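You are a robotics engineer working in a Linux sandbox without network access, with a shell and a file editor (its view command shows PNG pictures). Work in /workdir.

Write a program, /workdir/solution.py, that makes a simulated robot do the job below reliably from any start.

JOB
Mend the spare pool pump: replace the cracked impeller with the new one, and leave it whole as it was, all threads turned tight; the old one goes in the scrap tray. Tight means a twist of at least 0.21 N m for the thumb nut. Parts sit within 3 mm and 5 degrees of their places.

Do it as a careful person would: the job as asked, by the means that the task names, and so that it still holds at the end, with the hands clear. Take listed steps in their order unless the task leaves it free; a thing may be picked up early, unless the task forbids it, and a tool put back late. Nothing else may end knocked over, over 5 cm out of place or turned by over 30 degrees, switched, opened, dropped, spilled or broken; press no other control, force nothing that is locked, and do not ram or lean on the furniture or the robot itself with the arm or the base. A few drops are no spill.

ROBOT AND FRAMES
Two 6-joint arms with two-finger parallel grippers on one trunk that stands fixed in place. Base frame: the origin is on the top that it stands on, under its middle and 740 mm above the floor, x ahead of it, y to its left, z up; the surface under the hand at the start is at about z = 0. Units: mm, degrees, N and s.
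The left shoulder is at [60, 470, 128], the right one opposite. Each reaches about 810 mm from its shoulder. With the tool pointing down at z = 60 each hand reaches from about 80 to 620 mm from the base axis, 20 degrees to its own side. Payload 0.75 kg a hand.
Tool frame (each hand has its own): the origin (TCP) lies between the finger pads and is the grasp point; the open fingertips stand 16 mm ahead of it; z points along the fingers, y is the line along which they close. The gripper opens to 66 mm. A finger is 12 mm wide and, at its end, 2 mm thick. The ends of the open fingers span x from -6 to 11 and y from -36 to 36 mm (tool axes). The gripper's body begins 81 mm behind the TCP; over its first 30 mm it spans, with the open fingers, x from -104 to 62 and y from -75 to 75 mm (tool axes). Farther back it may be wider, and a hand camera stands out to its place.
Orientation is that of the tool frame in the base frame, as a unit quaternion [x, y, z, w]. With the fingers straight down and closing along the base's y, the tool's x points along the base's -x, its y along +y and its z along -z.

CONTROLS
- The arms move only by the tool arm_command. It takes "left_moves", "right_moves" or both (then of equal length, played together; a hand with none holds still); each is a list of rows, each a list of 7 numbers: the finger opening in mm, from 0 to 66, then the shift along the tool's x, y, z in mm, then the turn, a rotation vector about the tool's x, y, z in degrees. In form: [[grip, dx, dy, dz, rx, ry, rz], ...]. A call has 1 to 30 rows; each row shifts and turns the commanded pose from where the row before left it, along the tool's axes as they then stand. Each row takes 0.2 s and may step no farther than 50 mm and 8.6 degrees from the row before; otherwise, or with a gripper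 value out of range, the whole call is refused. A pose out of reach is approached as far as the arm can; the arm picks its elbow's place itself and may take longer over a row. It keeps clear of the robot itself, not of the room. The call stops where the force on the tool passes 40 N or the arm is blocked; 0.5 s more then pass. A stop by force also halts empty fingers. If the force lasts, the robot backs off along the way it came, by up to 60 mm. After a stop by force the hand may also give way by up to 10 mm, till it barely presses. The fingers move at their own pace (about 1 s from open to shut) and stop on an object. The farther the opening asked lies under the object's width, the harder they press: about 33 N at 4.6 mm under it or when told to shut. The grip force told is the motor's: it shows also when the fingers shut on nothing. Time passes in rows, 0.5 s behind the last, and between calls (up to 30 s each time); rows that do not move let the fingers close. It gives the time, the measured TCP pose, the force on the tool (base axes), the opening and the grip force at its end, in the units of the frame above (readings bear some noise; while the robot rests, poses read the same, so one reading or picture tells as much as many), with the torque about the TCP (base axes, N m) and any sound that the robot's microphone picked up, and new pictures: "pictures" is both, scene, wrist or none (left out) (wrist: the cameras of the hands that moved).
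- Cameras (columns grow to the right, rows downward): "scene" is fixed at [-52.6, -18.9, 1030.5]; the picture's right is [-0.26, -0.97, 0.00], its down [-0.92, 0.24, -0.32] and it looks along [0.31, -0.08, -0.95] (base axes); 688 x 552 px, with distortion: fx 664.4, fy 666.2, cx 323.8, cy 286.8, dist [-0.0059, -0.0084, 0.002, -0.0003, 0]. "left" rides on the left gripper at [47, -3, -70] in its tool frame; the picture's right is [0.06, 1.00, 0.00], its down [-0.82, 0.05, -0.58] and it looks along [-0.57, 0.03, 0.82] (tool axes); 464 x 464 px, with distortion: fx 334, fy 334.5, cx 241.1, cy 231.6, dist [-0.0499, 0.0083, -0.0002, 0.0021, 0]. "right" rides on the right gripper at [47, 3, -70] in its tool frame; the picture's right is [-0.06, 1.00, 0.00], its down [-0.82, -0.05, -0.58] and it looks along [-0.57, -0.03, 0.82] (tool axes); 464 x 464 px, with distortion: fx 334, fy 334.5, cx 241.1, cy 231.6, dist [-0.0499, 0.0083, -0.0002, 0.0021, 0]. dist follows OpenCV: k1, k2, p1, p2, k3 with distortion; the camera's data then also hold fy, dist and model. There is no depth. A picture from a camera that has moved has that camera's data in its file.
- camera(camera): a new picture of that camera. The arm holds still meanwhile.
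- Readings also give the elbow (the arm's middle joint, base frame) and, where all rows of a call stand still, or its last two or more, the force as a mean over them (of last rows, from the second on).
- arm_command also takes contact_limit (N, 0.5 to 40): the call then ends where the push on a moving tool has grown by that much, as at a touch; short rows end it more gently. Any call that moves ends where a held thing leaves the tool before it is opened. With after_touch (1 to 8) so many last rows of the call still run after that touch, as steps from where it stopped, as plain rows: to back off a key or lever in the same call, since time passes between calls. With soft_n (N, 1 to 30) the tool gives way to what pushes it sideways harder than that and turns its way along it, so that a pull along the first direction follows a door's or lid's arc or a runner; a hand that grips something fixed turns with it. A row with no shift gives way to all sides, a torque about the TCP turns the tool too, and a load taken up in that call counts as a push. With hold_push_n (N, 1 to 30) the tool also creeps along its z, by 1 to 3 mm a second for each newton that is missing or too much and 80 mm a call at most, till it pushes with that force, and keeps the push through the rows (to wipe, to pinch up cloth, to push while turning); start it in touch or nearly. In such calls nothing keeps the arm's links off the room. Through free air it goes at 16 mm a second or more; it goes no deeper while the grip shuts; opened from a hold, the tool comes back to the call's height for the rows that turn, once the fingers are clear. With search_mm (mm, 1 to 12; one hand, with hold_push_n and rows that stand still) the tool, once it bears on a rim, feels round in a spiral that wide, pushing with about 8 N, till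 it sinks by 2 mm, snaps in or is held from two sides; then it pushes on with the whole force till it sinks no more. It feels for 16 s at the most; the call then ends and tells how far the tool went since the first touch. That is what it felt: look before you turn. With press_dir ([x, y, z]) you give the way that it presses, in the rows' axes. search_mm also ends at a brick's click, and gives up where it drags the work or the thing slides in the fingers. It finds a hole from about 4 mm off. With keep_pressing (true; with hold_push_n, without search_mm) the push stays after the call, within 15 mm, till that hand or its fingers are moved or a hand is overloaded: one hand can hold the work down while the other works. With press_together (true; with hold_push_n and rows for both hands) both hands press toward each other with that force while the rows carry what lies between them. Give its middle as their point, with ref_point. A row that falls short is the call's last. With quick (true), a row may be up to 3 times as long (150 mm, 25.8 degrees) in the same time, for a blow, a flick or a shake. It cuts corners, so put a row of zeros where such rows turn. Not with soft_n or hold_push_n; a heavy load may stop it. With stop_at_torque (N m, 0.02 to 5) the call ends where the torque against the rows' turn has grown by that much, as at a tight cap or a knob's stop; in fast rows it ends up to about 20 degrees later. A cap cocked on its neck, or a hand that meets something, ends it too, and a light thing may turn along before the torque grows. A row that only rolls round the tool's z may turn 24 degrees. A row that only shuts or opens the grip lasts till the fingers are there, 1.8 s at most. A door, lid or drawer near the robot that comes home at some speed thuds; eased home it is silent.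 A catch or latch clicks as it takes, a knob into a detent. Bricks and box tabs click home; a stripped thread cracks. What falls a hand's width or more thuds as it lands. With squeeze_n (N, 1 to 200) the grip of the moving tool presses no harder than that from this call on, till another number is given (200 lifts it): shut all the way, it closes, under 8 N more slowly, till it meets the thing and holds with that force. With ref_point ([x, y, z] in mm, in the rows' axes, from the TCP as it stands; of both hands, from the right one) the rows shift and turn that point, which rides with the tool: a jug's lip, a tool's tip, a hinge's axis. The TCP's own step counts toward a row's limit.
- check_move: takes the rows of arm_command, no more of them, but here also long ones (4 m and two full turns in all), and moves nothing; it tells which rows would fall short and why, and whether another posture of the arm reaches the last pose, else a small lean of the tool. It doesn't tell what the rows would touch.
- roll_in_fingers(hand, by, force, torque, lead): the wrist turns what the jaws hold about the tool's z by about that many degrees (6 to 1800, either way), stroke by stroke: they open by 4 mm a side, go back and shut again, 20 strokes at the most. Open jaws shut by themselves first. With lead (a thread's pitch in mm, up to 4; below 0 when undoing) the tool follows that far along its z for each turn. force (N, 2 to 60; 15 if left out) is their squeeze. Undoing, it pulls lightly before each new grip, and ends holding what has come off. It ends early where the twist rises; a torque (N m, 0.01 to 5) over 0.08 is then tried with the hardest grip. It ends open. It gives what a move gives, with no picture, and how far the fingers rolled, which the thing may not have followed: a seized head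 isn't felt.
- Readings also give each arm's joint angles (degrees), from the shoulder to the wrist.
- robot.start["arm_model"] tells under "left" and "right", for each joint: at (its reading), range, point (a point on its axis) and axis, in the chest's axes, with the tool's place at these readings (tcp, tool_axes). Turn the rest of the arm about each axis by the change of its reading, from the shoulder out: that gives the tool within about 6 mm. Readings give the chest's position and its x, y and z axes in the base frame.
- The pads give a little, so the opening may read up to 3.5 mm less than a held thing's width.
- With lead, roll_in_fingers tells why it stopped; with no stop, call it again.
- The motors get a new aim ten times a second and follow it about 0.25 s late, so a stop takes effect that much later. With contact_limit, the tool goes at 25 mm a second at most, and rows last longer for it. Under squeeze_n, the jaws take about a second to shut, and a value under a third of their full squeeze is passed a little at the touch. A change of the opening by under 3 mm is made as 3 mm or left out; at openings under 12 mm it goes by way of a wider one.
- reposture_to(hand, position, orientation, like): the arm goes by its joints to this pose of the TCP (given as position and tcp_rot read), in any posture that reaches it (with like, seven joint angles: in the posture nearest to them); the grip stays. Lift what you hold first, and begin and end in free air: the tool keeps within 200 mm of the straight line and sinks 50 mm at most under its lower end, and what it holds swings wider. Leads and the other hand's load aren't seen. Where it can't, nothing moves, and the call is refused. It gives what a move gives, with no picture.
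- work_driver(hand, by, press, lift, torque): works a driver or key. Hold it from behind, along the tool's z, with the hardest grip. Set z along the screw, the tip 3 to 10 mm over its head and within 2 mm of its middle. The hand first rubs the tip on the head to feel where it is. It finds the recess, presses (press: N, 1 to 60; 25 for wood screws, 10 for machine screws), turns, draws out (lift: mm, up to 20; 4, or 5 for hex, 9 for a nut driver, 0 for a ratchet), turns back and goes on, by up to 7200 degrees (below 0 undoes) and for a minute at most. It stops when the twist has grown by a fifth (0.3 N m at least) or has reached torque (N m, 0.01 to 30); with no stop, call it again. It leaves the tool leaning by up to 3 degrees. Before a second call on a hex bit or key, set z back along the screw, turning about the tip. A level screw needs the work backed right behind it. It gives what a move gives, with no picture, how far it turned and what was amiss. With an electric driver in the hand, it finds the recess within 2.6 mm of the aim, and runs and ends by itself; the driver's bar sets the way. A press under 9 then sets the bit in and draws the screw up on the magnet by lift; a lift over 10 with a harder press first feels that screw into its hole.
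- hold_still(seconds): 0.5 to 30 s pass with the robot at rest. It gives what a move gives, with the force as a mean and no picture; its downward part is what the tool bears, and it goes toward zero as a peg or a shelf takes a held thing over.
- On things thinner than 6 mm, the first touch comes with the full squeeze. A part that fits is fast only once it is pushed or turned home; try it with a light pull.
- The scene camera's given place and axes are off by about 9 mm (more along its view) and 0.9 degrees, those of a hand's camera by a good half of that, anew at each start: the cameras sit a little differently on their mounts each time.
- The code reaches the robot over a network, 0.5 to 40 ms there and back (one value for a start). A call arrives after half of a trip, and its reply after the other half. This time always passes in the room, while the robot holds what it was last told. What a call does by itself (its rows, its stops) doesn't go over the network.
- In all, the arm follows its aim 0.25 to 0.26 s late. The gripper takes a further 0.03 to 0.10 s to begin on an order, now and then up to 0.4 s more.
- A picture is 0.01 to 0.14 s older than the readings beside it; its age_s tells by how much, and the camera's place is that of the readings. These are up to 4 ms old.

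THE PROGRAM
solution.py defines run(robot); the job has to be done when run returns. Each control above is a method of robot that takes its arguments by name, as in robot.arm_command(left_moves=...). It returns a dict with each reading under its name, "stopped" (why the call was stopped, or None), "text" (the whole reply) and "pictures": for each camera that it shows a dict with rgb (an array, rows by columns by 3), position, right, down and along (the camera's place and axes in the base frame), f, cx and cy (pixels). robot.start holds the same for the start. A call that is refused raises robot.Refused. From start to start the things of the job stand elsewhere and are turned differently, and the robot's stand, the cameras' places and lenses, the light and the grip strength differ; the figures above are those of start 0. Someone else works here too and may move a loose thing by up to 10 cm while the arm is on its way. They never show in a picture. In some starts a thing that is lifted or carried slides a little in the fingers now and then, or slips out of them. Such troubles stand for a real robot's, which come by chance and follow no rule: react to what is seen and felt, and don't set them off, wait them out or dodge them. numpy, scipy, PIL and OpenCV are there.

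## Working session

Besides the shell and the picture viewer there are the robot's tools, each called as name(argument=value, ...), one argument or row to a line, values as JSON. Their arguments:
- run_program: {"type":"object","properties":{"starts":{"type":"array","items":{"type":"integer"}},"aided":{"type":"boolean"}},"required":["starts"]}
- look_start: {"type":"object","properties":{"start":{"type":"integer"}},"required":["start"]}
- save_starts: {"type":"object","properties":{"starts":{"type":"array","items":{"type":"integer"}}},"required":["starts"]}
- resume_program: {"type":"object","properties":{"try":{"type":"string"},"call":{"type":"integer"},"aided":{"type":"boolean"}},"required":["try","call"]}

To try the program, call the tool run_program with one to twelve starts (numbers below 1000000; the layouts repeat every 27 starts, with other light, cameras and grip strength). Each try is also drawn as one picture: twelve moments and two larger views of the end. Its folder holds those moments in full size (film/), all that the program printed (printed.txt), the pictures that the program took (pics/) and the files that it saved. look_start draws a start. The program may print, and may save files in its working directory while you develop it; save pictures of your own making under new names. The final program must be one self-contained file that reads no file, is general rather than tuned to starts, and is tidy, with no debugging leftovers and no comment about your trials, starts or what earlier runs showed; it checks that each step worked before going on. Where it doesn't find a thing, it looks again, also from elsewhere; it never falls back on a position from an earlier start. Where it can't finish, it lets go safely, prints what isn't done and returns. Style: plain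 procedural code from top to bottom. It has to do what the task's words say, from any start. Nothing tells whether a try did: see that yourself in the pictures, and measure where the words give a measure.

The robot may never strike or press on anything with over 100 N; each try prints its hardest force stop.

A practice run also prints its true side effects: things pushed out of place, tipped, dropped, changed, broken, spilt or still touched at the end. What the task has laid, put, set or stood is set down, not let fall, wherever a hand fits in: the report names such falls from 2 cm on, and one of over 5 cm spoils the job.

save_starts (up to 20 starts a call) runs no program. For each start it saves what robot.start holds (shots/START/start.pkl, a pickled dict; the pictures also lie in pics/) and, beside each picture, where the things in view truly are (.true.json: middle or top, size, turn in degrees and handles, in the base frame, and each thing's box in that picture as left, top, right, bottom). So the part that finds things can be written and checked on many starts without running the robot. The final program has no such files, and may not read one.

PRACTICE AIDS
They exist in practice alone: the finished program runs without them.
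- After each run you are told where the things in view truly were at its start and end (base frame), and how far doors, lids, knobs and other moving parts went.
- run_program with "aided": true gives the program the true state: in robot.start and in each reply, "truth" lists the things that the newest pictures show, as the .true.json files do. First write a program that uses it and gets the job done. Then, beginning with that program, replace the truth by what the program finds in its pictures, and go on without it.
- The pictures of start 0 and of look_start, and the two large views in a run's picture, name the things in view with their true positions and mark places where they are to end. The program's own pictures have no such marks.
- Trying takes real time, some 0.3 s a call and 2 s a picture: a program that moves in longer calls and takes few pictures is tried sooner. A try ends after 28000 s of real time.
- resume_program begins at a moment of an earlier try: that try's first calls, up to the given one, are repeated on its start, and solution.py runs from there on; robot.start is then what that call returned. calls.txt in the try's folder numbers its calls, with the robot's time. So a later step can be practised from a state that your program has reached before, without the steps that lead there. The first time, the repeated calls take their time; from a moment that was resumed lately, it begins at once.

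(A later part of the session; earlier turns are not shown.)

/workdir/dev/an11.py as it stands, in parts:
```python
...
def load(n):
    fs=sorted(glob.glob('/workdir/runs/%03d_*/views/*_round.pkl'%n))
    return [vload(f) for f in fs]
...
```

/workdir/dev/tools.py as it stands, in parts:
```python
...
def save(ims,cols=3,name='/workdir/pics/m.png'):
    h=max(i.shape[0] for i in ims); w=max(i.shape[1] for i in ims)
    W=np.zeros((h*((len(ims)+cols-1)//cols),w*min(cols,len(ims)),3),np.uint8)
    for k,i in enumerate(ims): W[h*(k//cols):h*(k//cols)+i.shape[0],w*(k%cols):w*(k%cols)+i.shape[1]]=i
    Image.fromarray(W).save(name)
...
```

run_program(
  starts=[57,61,63,64,65,66,67,68,71,72,73,74],
)

```text
start 57: the program ran to its end; ended at 1484 s after 849 calls; force stops 0; side effects: none; picture: runs/062_start57/film.png
truly, at the start (base frame, mm): new impeller middle [212.0, -18.0, 16.0], turned 155.0 degrees; pump diffuser middle [348.0, 106.0, 161.0], turned -90.0 degrees; pump housing middle [334.0, 106.0, 181.0], turned -90.0 degrees; thumb nut middle [303.0, 152.0, 202.0], turned -90.0 degrees; thumb nut middle [394.0, 152.0, 202.0], turned -90.0 degrees; thumb nut middle [303.0, 61.0, 202.0], turned -90.0 degrees; thumb nut middle [394.0, 61.0, 202.0], turned -90.0 degrees; cracked impeller middle [348.0, 106.0, 158.0], turned -90.0 degrees; spare scrap top [328.0, -244.0, 4.0], turned -90.0 degrees; scrap tray middle [328.0, -244.0, 15.0], turned -90.0 degrees; leaflet middle [549.0, -198.0, 133.0], turned -103.0 degrees
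truly, at the end (base frame, mm): pump housing middle [334.0, 106.0, 181.0], turned -90.0 degrees; thumb nut middle [303.0, 152.0, 202.0], turned 21.0 degrees; thumb nut middle [394.0, 152.0, 202.0], turned -8.0 degrees; thumb nut middle [303.0, 61.0, 202.0], turned 28.0 degrees; thumb nut middle [394.0, 61.0, 202.0], turned -81.0 degrees; cracked impeller middle [326.0, -241.0, 20.0], turned -123.0 degrees; spare scrap top [328.0, -244.0, 4.0], turned -90.0 degrees; scrap tray middle [328.0, -244.0, 15.0], turned -90.0 degrees; leaflet middle [549.0, -198.0, 133.0], turned -103.0 degrees
The first nut is tight, at about 0.42 N m.
The third nut is tight, at about 0.42 N m.
The second nut is tight, at about 0.38 N m.
The fourth nut is tight, at about 0.38 N m.
The pump is mended.

start 61: the program ran to its end; ended at 1521 s after 903 calls; force stops 0; side effects: none; picture: runs/062_start61/film.png
truly, at the start (base frame, mm): new impeller middle [268.0, -30.0, 16.0], turned -119.0 degrees; pump diffuser middle [348.0, 106.0, 161.0], turned -90.0 degrees; pump housing middle [334.0, 106.0, 181.0], turned -90.0 degrees; thumb nut middle [303.0, 152.0, 202.0], turned -90.0 degrees; thumb nut middle [394.0, 152.0, 202.0], turned -90.0 degrees; thumb nut middle [303.0, 61.0, 202.0], turned -90.0 degrees; thumb nut middle [394.0, 61.0, 202.0], turned -90.0 degrees; spare scrap top [328.0, -244.0, 4.0], turned -90.0 degrees; scrap tray middle [328.0, -244.0, 15.0], turned -90.0 degrees
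truly, at the end (base frame, mm): pump diffuser middle [348.0, 107.0, 161.0], turned -90.0 degrees; pump housing middle [334.0, 107.0, 181.0], turned -90.0 degrees; thumb nut middle [303.0, 152.0, 202.0], turned 26.0 degrees; thumb nut middle [394.0, 152.0, 202.0], turned -3.0 degrees; thumb nut middle [303.0, 61.0, 202.0], turned 27.0 degrees; thumb nut middle [394.0, 61.0, 202.0], turned 10.0 degrees; cracked impeller middle [328.0, -247.0, 20.0], turned 170.0 degrees; spare scrap top [328.0, -244.0, 4.0], turned -90.0 degrees; scrap tray middle [328.0, -244.0, 15.0], turned -90.0 degrees
The first nut is tight, at about 0.41 N m.
The third nut is tight, at about 0.42 N m.
The second nut is tight, at about 0.51 N m.
The fourth nut is tight, at about 0.46 N m.
The pump is mended.

start 63: the program ran to its end; ended at 1966 s after 1065 calls; force stops 0; side effects: none; picture: runs/062_start63/film.png
truly, at the start (base frame, mm): new impeller middle [146.0, -81.0, 16.0], turned 54.0 degrees; pump housing middle [334.0, 35.0, 181.0], turned -90.0 degrees; thumb nut middle [303.0, 81.0, 202.0], turned -90.0 degrees; thumb nut middle [394.0, 81.0, 202.0], turned -90.0 degrees; thumb nut middle [303.0, -10.0, 202.0], turned -90.0 degrees; thumb nut middle [394.0, -10.0, 202.0], turned -90.0 degrees; spare scrap top [328.0, -315.0, 4.0], turned -90.0 degrees; scrap tray middle [328.0, -315.0, 15.0], turned -90.0 degrees; leaflet middle [540.0, -297.0, 133.0], turned -75.0 degrees
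truly, at the end (base frame, mm): pump diffuser middle [348.0, 36.0, 161.0], turned -90.0 degrees; pump housing middle [334.0, 36.0, 181.0], turned -90.0 degrees; thumb nut middle [303.0, 81.0, 202.0], turned 21.0 degrees; thumb nut middle [394.0, 81.0, 202.0], turned 0.0 degrees; thumb nut middle [303.0, -10.0, 202.0], turned -13.0 degrees; thumb nut middle [394.0, -10.0, 202.0], turned -51.0 degrees; cracked impeller middle [331.0, -317.0, 20.0], turned -142.0 degrees; spare scrap top [328.0, -315.0, 4.0], turned -90.0 degrees; scrap tray middle [328.0, -315.0, 15.0], turned -90.0 degrees; leaflet middle [540.0, -297.0, 133.0], turned -75.0 degrees
The first nut is tight, at about 0.45 N m.
The third nut is tight, at about 0.44 N m.
The second nut is tight, at about 0.38 N m.
The fourth nut is tight, at about 0.43 N m.
The pump is mended.

start 64: the program ran to its end; ended at 1542 s after 896 calls; force stops 0; side effects: none; picture: runs/062_start64/film.png
truly, at the start (base frame, mm): new impeller middle [203.0, 47.0, 16.0], turned 132.0 degrees; pump diffuser middle [348.0, 106.0, 161.0], turned -90.0 degrees; pump housing middle [334.0, 106.0, 181.0], turned -90.0 degrees; thumb nut middle [303.0, 152.0, 202.0], turned -90.0 degrees; thumb nut middle [394.0, 152.0, 202.0], turned -90.0 degrees; thumb nut middle [303.0, 61.0, 202.0], turned -90.0 degrees; thumb nut middle [394.0, 61.0, 202.0], turned -90.0 degrees; spare scrap top [328.0, -244.0, 4.0], turned -90.0 degrees; scrap tray middle [328.0, -244.0, 15.0], turned -90.0 degrees
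truly, at the end (base frame, mm): pump diffuser middle [347.0, 106.0, 161.0], turned -91.0 degrees; pump housing middle [334.0, 106.0, 181.0], turned -90.0 degrees; thumb nut middle [303.0, 152.0, 202.0], turned -34.0 degrees; thumb nut middle [394.0, 152.0, 202.0], turned -56.0 degrees; thumb nut middle [303.0, 61.0, 202.0], turned -2.0 degrees; thumb nut middle [394.0, 61.0, 202.0], turned 69.0 degrees; cracked impeller middle [329.0, -246.0, 20.0], turned -155.0 degrees; spare scrap top [328.0, -244.0, 4.0], turned -90.0 degrees; scrap tray middle [328.0, -244.0, 15.0], turned -90.0 degrees
The first nut is tight, at about 0.45 N m.
The third nut is tight, at about 0.40 N m.
The second nut is tight, at about 0.46 N m.
The fourth nut is tight, at about 0.40 N m.
The pump is mended.

start 65: the program ran to its end; ended at 1590 s after 939 calls; force stops 0; side effects: none; picture: runs/062_start65/film.png
truly, at the start (base frame, mm): new impeller middle [192.0, -68.0, 16.0], turned 140.0 degrees; pump housing middle [334.0, 106.0, 181.0], turned -90.0 degrees; thumb nut middle [303.0, 152.0, 202.0], turned -90.0 degrees; thumb nut middle [394.0, 152.0, 202.0], turned -90.0 degrees; thumb nut middle [303.0, 61.0, 202.0], turned -90.0 degrees; thumb nut middle [394.0, 61.0, 202.0], turned -90.0 degrees; spare scrap top [328.0, -244.0, 4.0], turned -90.0 degrees; scrap tray middle [328.0, -244.0, 15.0], turned -90.0 degrees; leaflet middle [525.0, -217.0, 133.0], turned -77.0 degrees
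truly, at the end (base frame, mm): pump diffuser middle [347.0, 107.0, 161.0], turned -90.0 degrees; pump housing middle [334.0, 107.0, 181.0], turned -90.0 degrees; thumb nut middle [303.0, 152.0, 202.0], turned -22.0 degrees; thumb nut middle [394.0, 152.0, 202.0], turned 9.0 degrees; thumb nut middle [303.0, 61.0, 202.0], turned -28.0 degrees; thumb nut middle [394.0, 61.0, 202.0], turned 6.0 degrees; cracked impeller middle [328.0, -244.0, 20.0], turned -81.0 degrees; spare scrap top [328.0, -244.0, 4.0], turned -90.0 degrees; scrap tray middle [328.0, -244.0, 15.0], turned -90.0 degrees; leaflet middle [525.0, -217.0, 133.0], turned -77.0 degrees
The first nut is tight, at about 0.39 N m.
The third nut is tight, at about 0.41 N m.
The second nut is tight, at about 0.39 N m.
The fourth nut is tight, at about 0.45 N m.
The pump is mended.

start 66: the program ran to its end; ended at 1843 s after 999 calls; force stops 0; side effects: none; picture: runs/062_start66/film.png
truly, at the start (base frame, mm): new impeller middle [213.0, -21.0, 16.0], turned 158.0 degrees; pump diffuser middle [383.0, 71.0, 161.0], turned -90.0 degrees; pump housing middle [370.0, 71.0, 181.0], turned -90.0 degrees; thumb nut middle [338.0, 116.0, 202.0], turned -90.0 degrees; thumb nut middle [429.0, 116.0, 202.0], turned -90.0 degrees; thumb nut middle [338.0, 25.0, 202.0], turned -90.0 degrees; thumb nut middle [429.0, 25.0, 202.0], turned -90.0 degrees; spare scrap top [363.0, -279.0, 4.0], turned -90.0 degrees; scrap tray middle [363.0, -279.0, 15.0], turned -90.0 degrees; leaflet middle [583.0, -225.0, 133.0], turned -88.0 degrees
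truly, at the end (base frame, mm): pump housing middle [370.0, 71.0, 181.0], turned -90.0 degrees; thumb nut middle [338.0, 116.0, 202.0], turned 60.0 degrees; thumb nut middle [429.0, 116.0, 202.0], turned -11.0 degrees; thumb nut middle [338.0, 25.0, 202.0], turned 12.0 degrees; thumb nut middle [429.0, 25.0, 202.0], turned -31.0 degrees; cracked impeller middle [362.0, -278.0, 20.0], turned -122.0 degrees; spare scrap top [363.0, -279.0, 4.0], turned -90.0 degrees; scrap tray middle [363.0, -279.0, 15.0], turned -90.0 degrees; leaflet middle [583.0, -225.0, 133.0], turned -88.0 degrees
Mishap: the housing isn't where it was.
The first nut is tight, at about 0.47 N m.
The third nut is tight, at about 0.41 N m.
The second nut is tight, at about 0.45 N m.
The fourth nut is tight, at about 0.39 N m.
The pump is mended.

start 67: the program ran to its end; ended at 1541 s after 892 calls; force stops 0; side effects: none; picture: runs/062_start67/film.png
truly, at the start (base frame, mm): new impeller middle [266.0, -64.0, 16.0], turned -144.0 degrees; pump diffuser middle [348.0, 106.0, 161.0], turned -90.0 degrees; pump housing middle [334.0, 106.0, 181.0], turned -90.0 degrees; thumb nut middle [303.0, 152.0, 202.0], turned -90.0 degrees; thumb nut middle [394.0, 152.0, 202.0], turned -90.0 degrees; thumb nut middle [303.0, 61.0, 202.0], turned -90.0 degrees; thumb nut middle [394.0, 61.0, 202.0], turned -90.0 degrees; spare scrap top [328.0, -244.0, 4.0], turned -90.0 degrees; scrap tray middle [328.0, -244.0, 15.0], turned -90.0 degrees
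truly, at the end (base frame, mm): pump diffuser middle [347.0, 106.0, 161.0], turned -91.0 degrees; pump housing middle [335.0, 106.0, 181.0], turned -90.0 degrees; thumb nut middle [303.0, 152.0, 202.0], turned 17.0 degrees; thumb nut middle [394.0, 152.0, 202.0], turned -18.0 degrees; thumb nut middle [303.0, 61.0, 202.0], turned 18.0 degrees; thumb nut middle [394.0, 61.0, 202.0], turned 20.0 degrees; cracked impeller middle [329.0, -244.0, 20.0], turned 114.0 degrees; spare scrap top [328.0, -244.0, 4.0], turned -90.0 degrees; scrap tray middle [328.0, -244.0, 15.0], turned -90.0 degrees
The first nut is tight, at about 0.45 N m.
The third nut is tight, at about 0.39 N m.
The second nut is tight, at about 0.41 N m.
The fourth nut is tight, at about 0.38 N m.
The pump is mended.

start 68: the program ran to its end; ended at 1345 s after 850 calls; force stops 0; side effects: none; picture: runs/062_start68/film.png
truly, at the start (base frame, mm): new impeller middle [134.0, -35.0, 16.0], turned 39.0 degrees; pump diffuser middle [277.0, 106.0, 161.0], turned -90.0 degrees; pump housing middle [264.0, 106.0, 181.0], turned -90.0 degrees; thumb nut middle [232.0, 152.0, 202.0], turned -90.0 degrees; thumb nut middle [323.0, 152.0, 202.0], turned -90.0 degrees; thumb nut middle [232.0, 61.0, 202.0], turned -90.0 degrees; thumb nut middle [323.0, 61.0, 202.0], turned -90.0 degrees; cracked impeller middle [277.0, 106.0, 158.0], turned -90.0 degrees; spare scrap top [257.0, -244.0, 4.0], turned -90.0 degrees; scrap tray middle [257.0, -244.0, 15.0], turned -90.0 degrees; leaflet middle [474.0, -154.0, 133.0], turned -102.0 degrees
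truly, at the end (base frame, mm): pump diffuser middle [277.0, 107.0, 161.0], turned -90.0 degrees; pump housing middle [263.0, 107.0, 181.0], turned -90.0 degrees; thumb nut middle [232.0, 152.0, 202.0], turned 38.0 degrees; thumb nut middle [323.0, 152.0, 202.0], turned 2.0 degrees; thumb nut middle [232.0, 61.0, 202.0], turned -31.0 degrees; thumb nut middle [323.0, 61.0, 202.0], turned 4.0 degrees; cracked impeller middle [256.0, -246.0, 20.0], turned 53.0 degrees; spare scrap top [257.0, -244.0, 4.0], turned -90.0 degrees; scrap tray middle [257.0, -244.0, 15.0], turned -90.0 degrees; leaflet middle [474.0, -154.0, 133.0], turned -102.0 degrees
The first nut is tight, at about 0.39 N m.
The third nut is tight, at about 0.40 N m.
The second nut is tight, at about 0.50 N m.
The fourth nut is tight, at about 0.44 N m.
The pump is mended.

start 71: the program ran to its end; ended at 1641 s after 932 calls; force stops 0; side effects: none; picture: runs/062_start71/film.png
truly, at the start (base frame, mm): new impeller middle [186.0, -24.0, 16.0], turned 127.0 degrees; pump diffuser middle [348.0, 106.0, 161.0], turned -90.0 degrees; pump housing middle [334.0, 106.0, 181.0], turned -90.0 degrees; thumb nut middle [303.0, 152.0, 202.0], turned -90.0 degrees; thumb nut middle [394.0, 152.0, 202.0], turned -90.0 degrees; thumb nut middle [303.0, 61.0, 202.0], turned -90.0 degrees; thumb nut middle [394.0, 61.0, 202.0], turned -90.0 degrees; spare scrap top [328.0, -244.0, 4.0], turned -90.0 degrees; scrap tray middle [328.0, -244.0, 15.0], turned -90.0 degrees
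truly, at the end (base frame, mm): pump diffuser middle [348.0, 106.0, 161.0], turned -90.0 degrees; pump housing middle [334.0, 107.0, 181.0], turned -90.0 degrees; thumb nut middle [303.0, 152.0, 202.0], turned 22.0 degrees; thumb nut middle [394.0, 152.0, 202.0], turned 7.0 degrees; thumb nut middle [303.0, 61.0, 202.0], turned -1.0 degrees; thumb nut middle [394.0, 61.0, 202.0], turned -3.0 degrees; cracked impeller middle [332.0, -249.0, 20.0], turned -77.0 degrees; spare scrap top [328.0, -244.0, 4.0], turned -90.0 degrees; scrap tray middle [328.0, -244.0, 15.0], turned -90.0 degrees; leaflet middle [582.0, -205.0, 133.0], turned -92.0 degrees
Mishap: the housing isn't where it was.
The first nut is tight, at about 0.39 N m.
The third nut is tight, at about 0.42 N m.
The second nut is tight, at about 0.46 N m.
The fourth nut is tight, at about 0.39 N m.
The pump is mended.

start 72: the program ran to its end; ended at 1607 s after 953 calls; force stops 0; side effects: none; picture: runs/062_start72/film.png
truly, at the start (base frame, mm): new impeller middle [252.0, -17.0, 16.0], turned -40.0 degrees; pump diffuser middle [348.0, 106.0, 161.0], turned -90.0 degrees; pump housing middle [334.0, 106.0, 181.0], turned -90.0 degrees; thumb nut middle [303.0, 152.0, 202.0], turned -90.0 degrees; thumb nut middle [394.0, 152.0, 202.0], turned -90.0 degrees; thumb nut middle [303.0, 61.0, 202.0], turned -90.0 degrees; thumb nut middle [394.0, 61.0, 202.0], turned -90.0 degrees; cracked impeller middle [348.0, 106.0, 158.0], turned -90.0 degrees; spare scrap top [328.0, -244.0, 4.0], turned -90.0 degrees; scrap tray middle [328.0, -244.0, 15.0], turned -90.0 degrees
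truly, at the end (base frame, mm): new impeller middle [348.0, 106.0, 158.0], turned 91.0 degrees; pump diffuser middle [348.0, 106.0, 161.0], turned -90.0 degrees; pump housing middle [335.0, 107.0, 181.0], turned -90.0 degrees; thumb nut middle [303.0, 152.0, 202.0], turned 23.0 degrees; thumb nut middle [394.0, 152.0, 202.0], turned -9.0 degrees; thumb nut middle [303.0, 61.0, 202.0], turned -24.0 degrees; thumb nut middle [394.0, 61.0, 202.0], turned 24.0 degrees; cracked impeller middle [325.0, -240.0, 20.0], turned 178.0 degrees; spare scrap top [328.0, -244.0, 4.0], turned -90.0 degrees; scrap tray middle [328.0, -244.0, 15.0], turned -90.0 degrees
Mishap: the new impeller isn't in its seat.
The first nut is tight, at about 0.44 N m.
The third nut is tight, at about 0.47 N m.
The second nut is tight, at about 0.39 N m.
The fourth nut is tight, at about 0.42 N m.
The pump is mended.

start 73: the program ran to its end; ended at 1567 s after 915 calls; force stops 0; side effects: none; picture: runs/062_start73/film.png
truly, at the start (base frame, mm): new impeller middle [261.0, -7.0, 16.0], turned 4.0 degrees; pump diffuser middle [348.0, 106.0, 161.0], turned -90.0 degrees; pump housing middle [334.0, 106.0, 181.0], turned -90.0 degrees; thumb nut middle [303.0, 152.0, 202.0], turned -90.0 degrees; thumb nut middle [394.0, 152.0, 202.0], turned -90.0 degrees; thumb nut middle [303.0, 61.0, 202.0], turned -90.0 degrees; thumb nut middle [394.0, 61.0, 202.0], turned -90.0 degrees; spare scrap top [328.0, -244.0, 4.0], turned -90.0 degrees; scrap tray middle [328.0, -244.0, 15.0], turned -90.0 degrees; leaflet middle [556.0, -206.0, 133.0], turned -102.0 degrees
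truly, at the end (base frame, mm): pump diffuser middle [347.0, 106.0, 161.0], turned -93.0 degrees; pump housing middle [334.0, 107.0, 181.0], turned -90.0 degrees; thumb nut middle [303.0, 152.0, 202.0], turned 24.0 degrees; thumb nut middle [394.0, 152.0, 202.0], turned 0.0 degrees; thumb nut middle [303.0, 61.0, 202.0], turned 5.0 degrees; thumb nut middle [394.0, 61.0, 202.0], turned -12.0 degrees; cracked impeller middle [326.0, -243.0, 20.0], turned -154.0 degrees; spare scrap top [328.0, -244.0, 4.0], turned -90.0 degrees; scrap tray middle [328.0, -244.0, 15.0], turned -90.0 degrees; leaflet middle [556.0, -206.0, 133.0], turned -102.0 degrees
The first nut is tight, at about 0.38 N m.
The third nut is tight, at about 0.41 N m.
The second nut is tight, at about 0.47 N m.
The fourth nut is tight, at about 0.48 N m.
The pump is mended.

start 74: the program ran to its end; ended at 1857 s after 1064 calls; force stops 0; side effects: none; picture: runs/062_start74/film.png
truly, at the start (base frame, mm): new impeller middle [234.0, -92.0, 16.0], turned -32.0 degrees; pump diffuser middle [348.0, 35.0, 161.0], turned -90.0 degrees; pump housing middle [334.0, 35.0, 181.0], turned -90.0 degrees; thumb nut middle [303.0, 81.0, 202.0], turned -90.0 degrees; thumb nut middle [394.0, 81.0, 202.0], turned -90.0 degrees; thumb nut middle [303.0, -10.0, 202.0], turned -90.0 degrees; thumb nut middle [394.0, -10.0, 202.0], turned -90.0 degrees; cracked impeller middle [348.0, 35.0, 158.0], turned -90.0 degrees; spare scrap top [328.0, -315.0, 4.0], turned -90.0 degrees; scrap tray middle [328.0, -315.0, 15.0], turned -90.0 degrees
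truly, at the end (base frame, mm): new impeller middle [348.0, 35.0, 158.0], turned 29.0 degrees; pump diffuser middle [348.0, 36.0, 161.0], turned -91.0 degrees; pump housing middle [334.0, 35.0, 181.0], turned -90.0 degrees; thumb nut middle [303.0, 81.0, 202.0], turned -59.0 degrees; thumb nut middle [394.0, 81.0, 202.0], turned -7.0 degrees; thumb nut middle [303.0, -10.0, 202.0], turned -4.0 degrees; thumb nut middle [394.0, -10.0, 202.0], turned -70.0 degrees; cracked impeller middle [327.0, -319.0, 20.0], turned 176.0 degrees; spare scrap top [328.0, -315.0, 4.0], turned -90.0 degrees; scrap tray middle [328.0, -315.0, 15.0], turned -90.0 degrees; leaflet middle [600.0, -273.0, 133.0], turned -92.0 degrees
Mishap: the diffuser isn't where it was.
The first nut is tight, at about 0.43 N m.
The third nut is tight, at about 0.42 N m.
The second nut is tight, at about 0.46 N m.
The fourth nut is tight, at about 0.44 N m.
The pump is mended.
```

View /workdir/runs/062_start72/film.png

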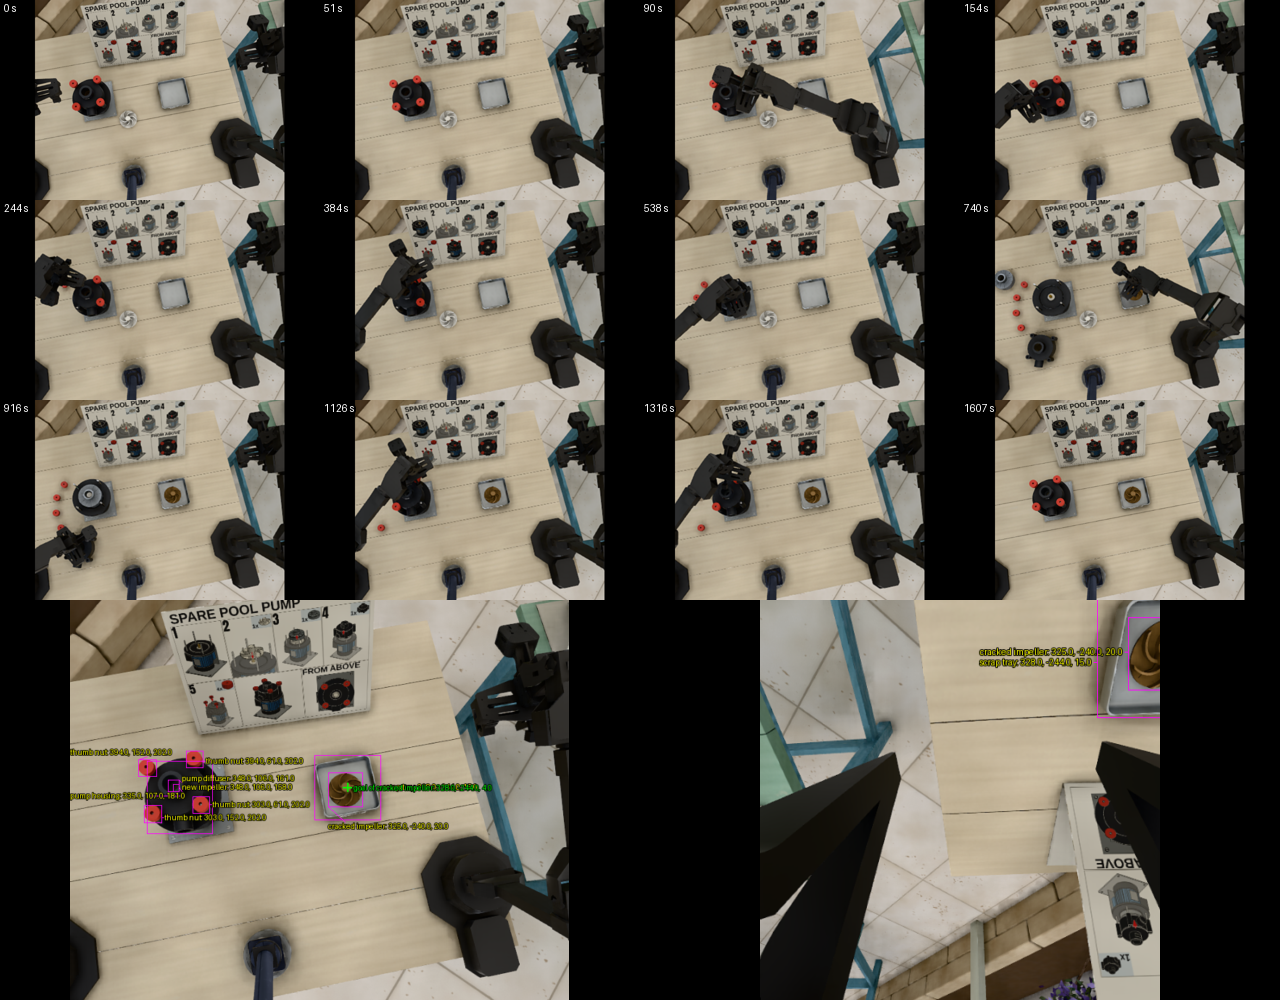

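```bash
cd /workdir/runs/062_start72; ls; ls pics | wc -l; ls pics | grep png | tr '\n' ' '; cat printed.txt; head -5 calls.txt; cat /workdir/dev/mont.py; cat /workdir/dev/vm.py
```

```text
calls.txt
film
film.png
pics
printed.txt
solution.py
234
000_left.png 000_right.png 000_scene.png 004_left.png 006_left.png 009_left.png 011_left.png 014_left.png 016_left.png 019_left.png 021_left.png 024_left.png 026_left.png 029_left.png 032_left.png 034_left.png 037_left.png 043_right.png 045_right.png 048_right.png 050_right.png 052_right.png 055_right.png 057_right.png 060_right.png 062_right.png 065_right.png 068_right.png 070_right.png 073_right.png 075_right.png 079_left.png 084_left.png 1016_left.png 111_left.png 131_left.png 133_left.png 138_left.png 162_left.png 180_left.png 183_left.png 188_left.png 240_left.png 258_left.png 260_left.png 265_left.png 290_left.png 309_left.png 311_left.png 316_left.png 319_left.png 321_left.png 341_left.png 343_left.png 347_left.png 351_left.png 353_left.png 372_left.png 374_left.png 379_left.png 383_left.png 385_left.png 404_left.png 408_right.png 410_right.png 414_right.png 417_right.png 420_right.png 438_right.png 441_right.png 447_left.png 451_left.png 457_left.png 460_left.png 478_left.png 480_left.png 486_left.png 492_left.png 494_left.png 519_left.png 521_left.png 527_left.png 532_left.png 534_left.png 552_left.png 554_left.png 557_left.png 564_left.png 566_left.png 596_left.png 598_left.png 602_left.png 608_left.png 610_left.png 636_left.png 639_left.png 712_left.png 714_left.png 719_left.png 722_left.png 724_left.png 741_left.png 746_left.png 815_left.png 817_left.png 822_left.png 825_left.png 828_left.png 864_left.png 869_left.png 924_left.png 926_left.png 931_left.png 936_left.png 938_left.png 955_left.png 959_left.png Mishap: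 the new impeller isn't in its seat.
The first nut is tight, at about 0.44 N m.
The third nut is tight, at about 0.47 N m.
The second nut is tight, at about 0.39 N m.
The fourth nut is tight, at about 0.42 N m.
The pump is mended.
1 4.2 s arm_command
2 8.3 s arm_command
3 9.1 s arm_command
4 11.3 s arm_command
5 12.0 s arm_command
#!/usr/bin/env python3
import sys
from PIL import Image, ImageDraw
# mont.py out cols scale files... ; file may have :x0,y0,x1,y1 crop
out,cols,scale=sys.argv[1],int(sys.argv[2]),float(sys.argv[3])
ims=[]
for f in sys.argv[4:]:
    crop=None
    if ':' in f: f,c=f.split(':'); crop=tuple(map(int,c.split(',')))
    im=Image.open(f).convert('RGB')
    if crop: im=im.crop(crop)
    im=im.resize((int(im.width*scale),int(im.height*scale)),Image.LANCZOS)
    d=ImageDraw.Draw(im); t=f.split('/')[-1][:-4]; d.rectangle((0,0,6*len(t)+4,12),fill=(0,0,0)); d.text((2,0),t,fill=(255,255,0))
    ims.append(im)
w=max(i.width for i in ims); h=max(i.height for i in ims)
W=Image.new('RGB',(w*min(cols,len(ims)),h*((len(ims)+cols-1)//cols)))
for k,i in enumerate(ims): W.paste(i,(w*(k%cols),h*(k//cols)))
W.save(out)
#!/usr/bin/env python3
# vm.py cols scale gamma patterns...
import sys; sys.path.insert(0,'/workdir/dev')
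from tools import *
fs=[f for p in sys.argv[4:] for f in sorted(glob.glob(p))]
ims=[]
for f in fs:
    im=draw(vload(f),[],float(sys.argv[2]),gamma=float(sys.argv[3])); cv2.putText(im,f.split('/')[-1][:-4],(3,12),0,0.45,(0,255,0),1); ims.append(im)
save(ims,int(sys.argv[1]))
```

```bash
cd /workdir/runs/062_start72/pics; python3 /workdir/dev/mont.py /workdir/pics/m.png 4 1.0 457_left.png 460_left.png 478_left.png 480_left.png 486_left.png 492_left.png 494_left.png 519_left.png; sed -n 458,522p ../calls.txt | tr '\n' ';'
```

```text
458 853.8 s arm_command;459 854.7 s arm_command;460 855.6 s arm_command;461 856.6 s arm_command;462 857.5 s arm_command;463 858.5 s arm_command;464 859.4 s arm_command;465 860.3 s arm_command;466 861.7 s arm_command;467 862.4 s arm_command;468 867.5 s arm_command;469 868.2 s arm_command;470 869.0 s arm_command;471 870.0 s arm_command;472 870.9 s arm_command;473 872.6 s arm_command;474 873.4 s arm_command;475 874.4 s arm_command;476 875.3 s arm_command;477 877.0 s arm_command;478 878.3 s arm_command;479 879.1 s arm_command;480 883.3 s arm_command;481 884.0 s arm_command;482 885.4 s arm_command;483 886.3 s arm_command;484 887.2 s arm_command;485 888.2 s arm_command;486 889.1 s arm_command;487 890.0 s arm_command;488 891.0 s arm_command;489 891.9 s arm_command;490 892.8 s arm_command;491 893.8 s arm_command;492 894.7 s arm_command;493 895.7 s arm_command;494 896.6 s arm_command;495 897.5 s arm_command;496 898.5 s arm_command;497 899.4 s arm_command;498 900.7 s arm_command;499 901.5 s arm_command;500 905.2 s arm_command;501 906.0 s arm_command;502 906.9 s arm_command;503 909.0 s arm_command;504 909.7 s arm_command;505 910.8 s arm_command;506 911.7 s arm_command;507 912.6 s arm_command;508 914.3 s arm_command;509 915.6 s arm_command;510 916.3 s arm_command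;511 920.0 s arm_command;512 920.7 s arm_command;513 921.9 s arm_command;514 922.9 s arm_command;515 923.8 s arm_command;516 924.7 s arm_command;517 925.7 s arm_command;518 926.6 s arm_command;519 927.5 s arm_command;520 928.5 s arm_command;521 929.4 s arm_command;522 930.3 s arm_command;
```

View /workdir/pics/m.png

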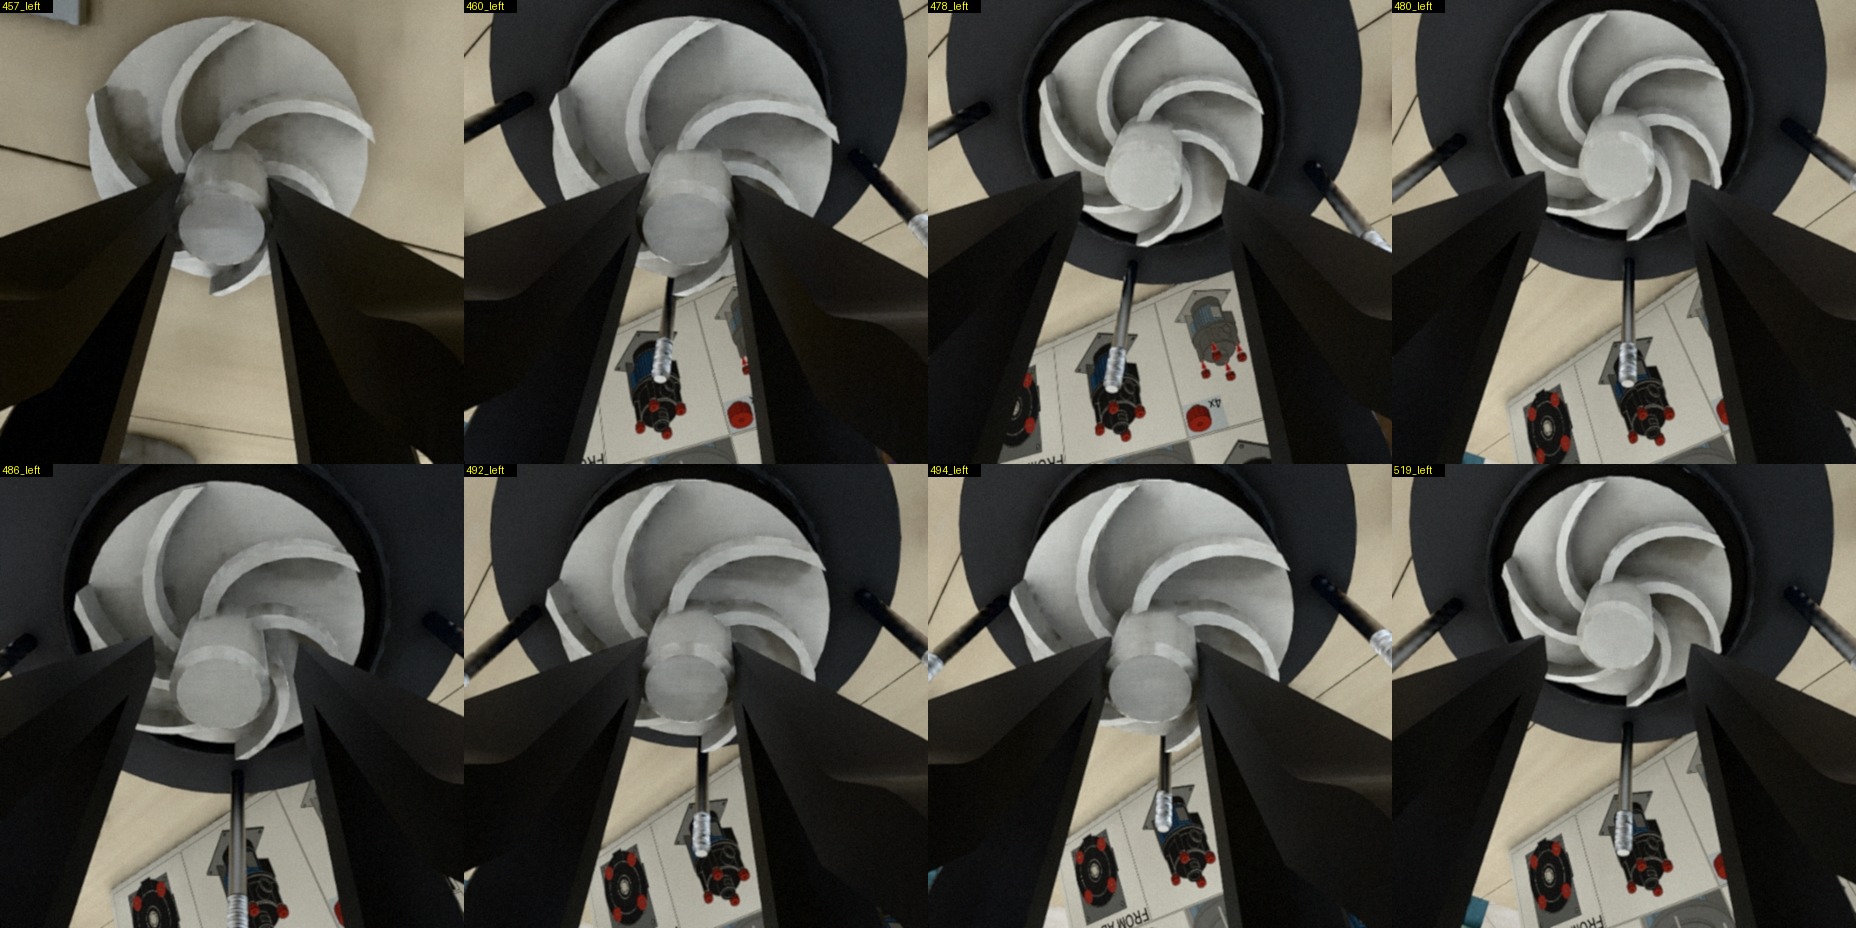

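```bash
cd /workdir/runs; ls 062_start57/film; cat > /tmp/hid.py <<'EOF'
import sys,glob,os,re
import numpy as np
from PIL import Image, ImageDraw
run=sys.argv[1]
ims=[]
for d in sorted(glob.glob('/workdir/runs/%s_start*'%run)):
    fs=sorted(glob.glob(d+'/film/*.png')+glob.glob(d+'/film/*.jpg'))
    sc=[f for f in fs if Image.open(f).size[0]>600]
    im=Image.open(sc[-1]).convert('RGB').resize((464,372),Image.LANCZOS)
    ImageDraw.Draw(im).text((2,2),d.split('/')[-1]+' '+os.path.basename(sc[-1]),fill=(255,0,255))
    ims.append(im)
W=Image.new('RGB',(464*4,372*3))
for k,i in enumerate(ims): W.paste(i,(464*(k%4),372*(k//4)))
W.save('/workdir/pics/m.png')
EOF
python3 /tmp/hid.py 062
```

```text
00_0s.png
01_58s.png
02_98s.png
03_159s.png
04_226s.png
05_355s.png
06_495s.png
07_724s.png
08_849s.png
09_1047s.png
10_1227s.png
11_1484s.png
```

View /workdir/pics/m.png

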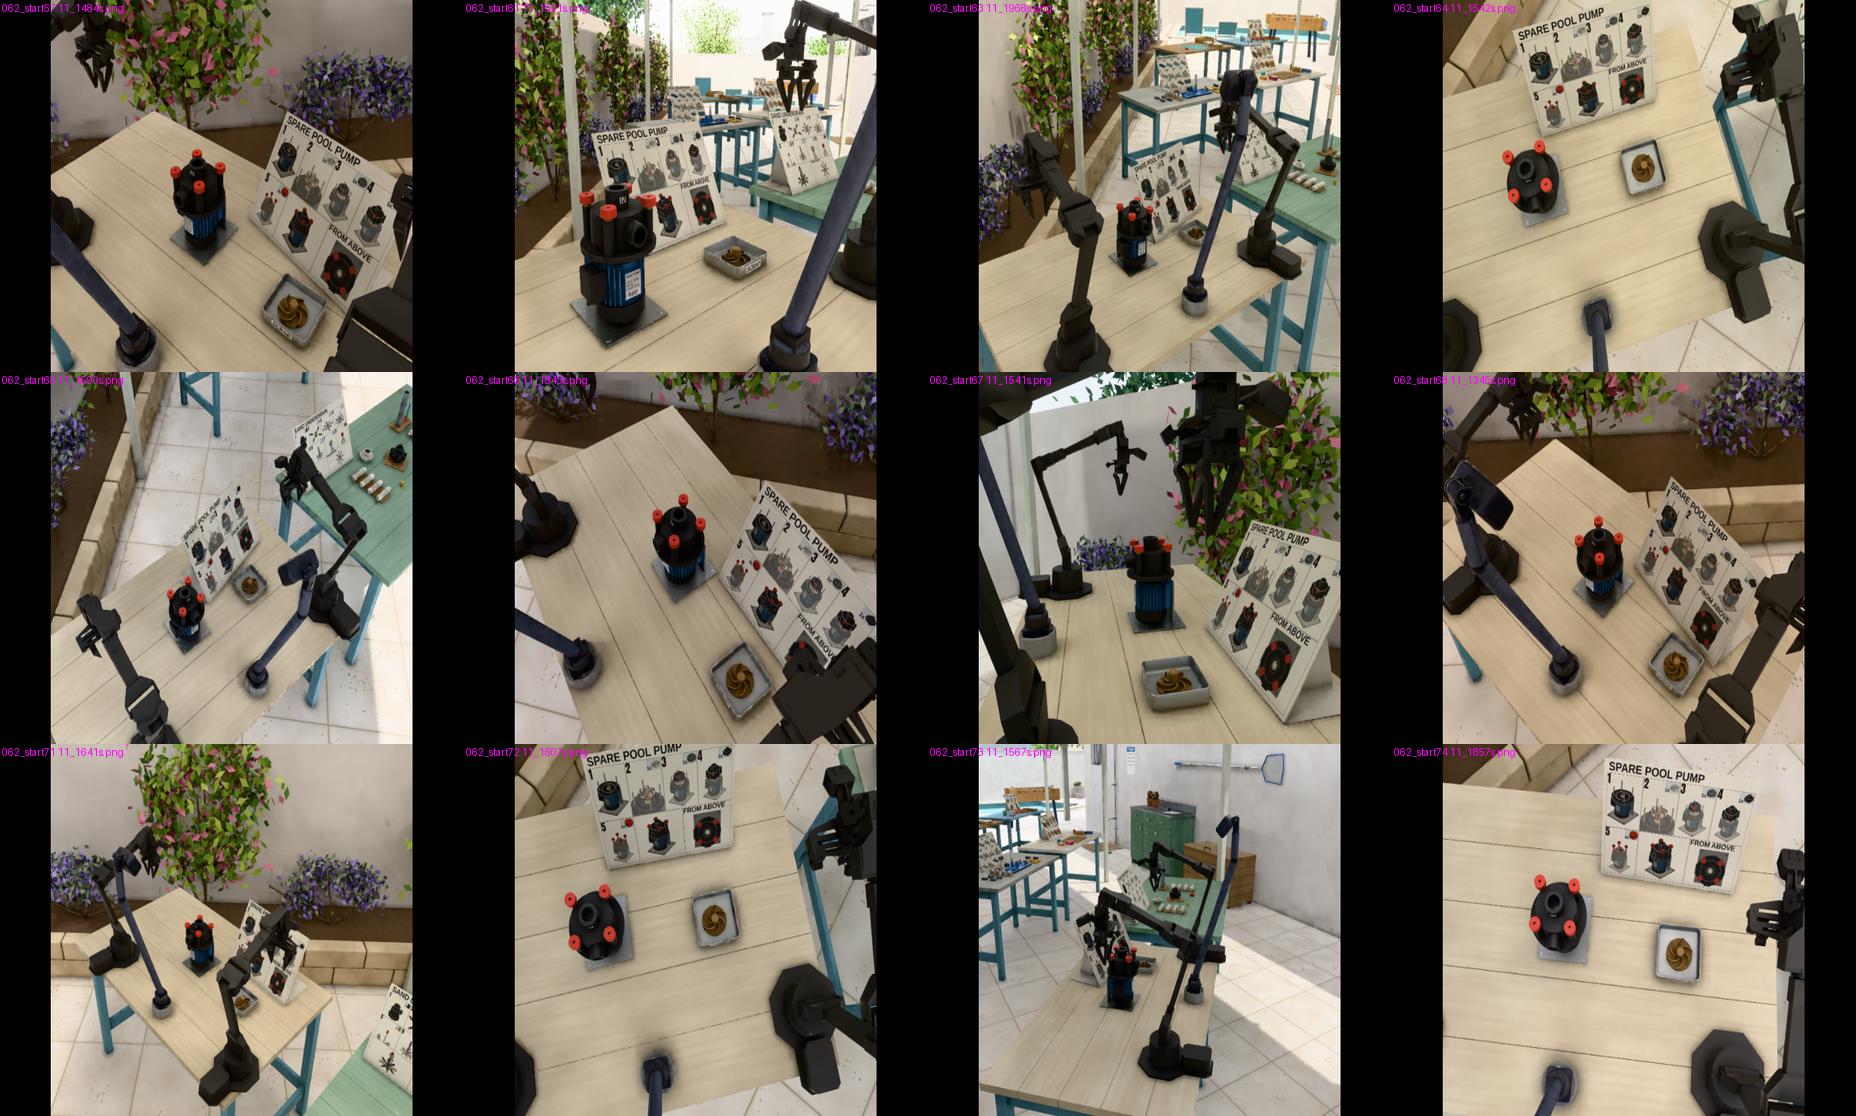

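```bash
cd /workdir/runs; cat 062_start72/pics/519_left.json | head -c 900; echo; cat > /tmp/hid2.py <<'EOF'
import sys,glob,os,json
import numpy as np
from PIL import Image, ImageDraw
run=sys.argv[1]
ims=[]
for d in sorted(glob.glob('/workdir/runs/%s_start*'%run)):
    fs=sorted(glob.glob(d+'/pics/*_left.png')+glob.glob(d+'/pics/*_right.png'),key=lambda f:int(os.path.basename(f).split('_')[0]))
    # pictures whose upper middle is light and neutral, ringed by the dark seal plate
    cand=[]
    for f in fs:
        a=np.asarray(Image.open(f).convert('RGB')).astype(float)
        mid=a[60:200,170:300].reshape(-1,3); m=np.median(mid,0)
        sides=np.r_[a[60:170,50:80].reshape(-1,3),a[60:170,385:415].reshape(-1,3)]
        if m.mean()>55 and abs(m[0]-m[2])<0.22*m.mean() and np.median(sides)<0.62*m.mean(): cand.append((f,m.mean()))
    print(d[-11:],[(os.path.basename(f)[:-4],int(m)) for f,m in cand])
EOF
python3 /tmp/hid2.py 062
```

```text
{"position": [319.6, 143.7, 268.5], "right": [0.7753, 0.6317, 0.002], "down": [0.5029, -0.6191, 0.6032], "along": [0.3823, -0.4666, -0.7976], "f": 334.0, "cx": 241.1, "cy": 231.6, "fy": 334.5, "dist": [-0.0499, 0.0083, -0.0002, 0.0021, 0], "model": "radial", "age_s": 0.112}
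062_start57 [('328_left', 97), ('332_left', 97), ('459_left', 169)]
062_start61 [('340_left', 91), ('446_left', 143), ('464_left', 133)]
062_start63 [('000_right', 157), ('071_right', 109), ('390_left', 74), ('393_left', 75), ('507_left', 103), ('537_left', 113), ('565_left', 82)]
062_start64 [('344_left', 82), ('453_left', 143), ('471_left', 151), ('496_left', 107)]
062_start65 [('072_right', 159), ('353_left', 90), ('460_left', 141), ('489_left', 147)]
062_start66 [('378_left', 69), ('490_left', 105), ('508_left', 110), ('546_left', 71)]
062_start67 [('340_left', 73), ('450_left', 108), ('468_left', 114)]
062_start68 [('318_left', 84), ('321_left', 103), ('429_left', 117), ('447_left', 136), ('478_left', 104)]
062_start71 [('335_left', 69), ('339_left', 71), ('451_left', 120), ('470_left', 118), ('498_left', 82)]
062_start72 [('070_right', 155), ('343_left', 80), ('351_left', 94), ('460_left', 121), ('478_left', 135), ('480_left', 132), ('486_left', 108), ('492_left', 113), ('494_left', 120), ('519_left', 125), ('552_left', 92)]
062_start73 [('070_right', 171), ('339_left', 79), ('344_left', 90), ('456_left', 114), ('475_left', 132), ('525_left', 100)]
062_start74 [('071_right', 138), ('448_right', 191), ('482_right', 197), ('498_left', 132), ('517_left', 160), ('556_left', 107)]
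```

```bash
cd /workdir/runs; cat > /tmp/hid3.py <<'EOF'
import sys,glob,os,json
import numpy as np
from PIL import Image, ImageDraw
first={57:459,61:446,63:507,64:453,65:460,66:490,67:450,68:429,71:451,72:494,73:456,74:498}
rows=[[],[]]
for s,c in first.items():
    d='/workdir/runs/062_start%d'%s
    fs=sorted(glob.glob(d+'/pics/*_left.png')+glob.glob(d+'/pics/*_right.png'),key=lambda f:int(os.path.basename(f).split('_')[0]))
    pos=[np.array(json.load(open(f[:-4]+'.json'))['position']) for f in fs]
    i=[int(os.path.basename(f).split('_')[0]) for f in fs].index(c)
    # runs of pictures taken over the pump: the last of each run is the seat check
    near=[np.linalg.norm(p[:2]-pos[i][:2])<85 and p[2]>235 for p in pos]
    ends=[k for k in range(i,len(fs)-1) if near[k] and not near[k+1]]
    for r,k in zip(rows,ends[:2]):
        im=Image.open(fs[k]).convert('RGB').crop((40,0,424,330)).resize((300,258),Image.LANCZOS)
        ImageDraw.Draw(im).text((2,2),'%d %s'%(s,os.path.basename(fs[k])),fill=(255,255,0)); r.append(im)
ims=rows[0]+rows[1]
W=Image.new('RGB',(300*6,258*4))
for k,i in enumerate(ims): W.paste(i,(300*(k%6),258*(k//6)))
W.save('/workdir/pics/m.png')
EOF
python3 /tmp/hid3.py
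```

```text
(no output)
```

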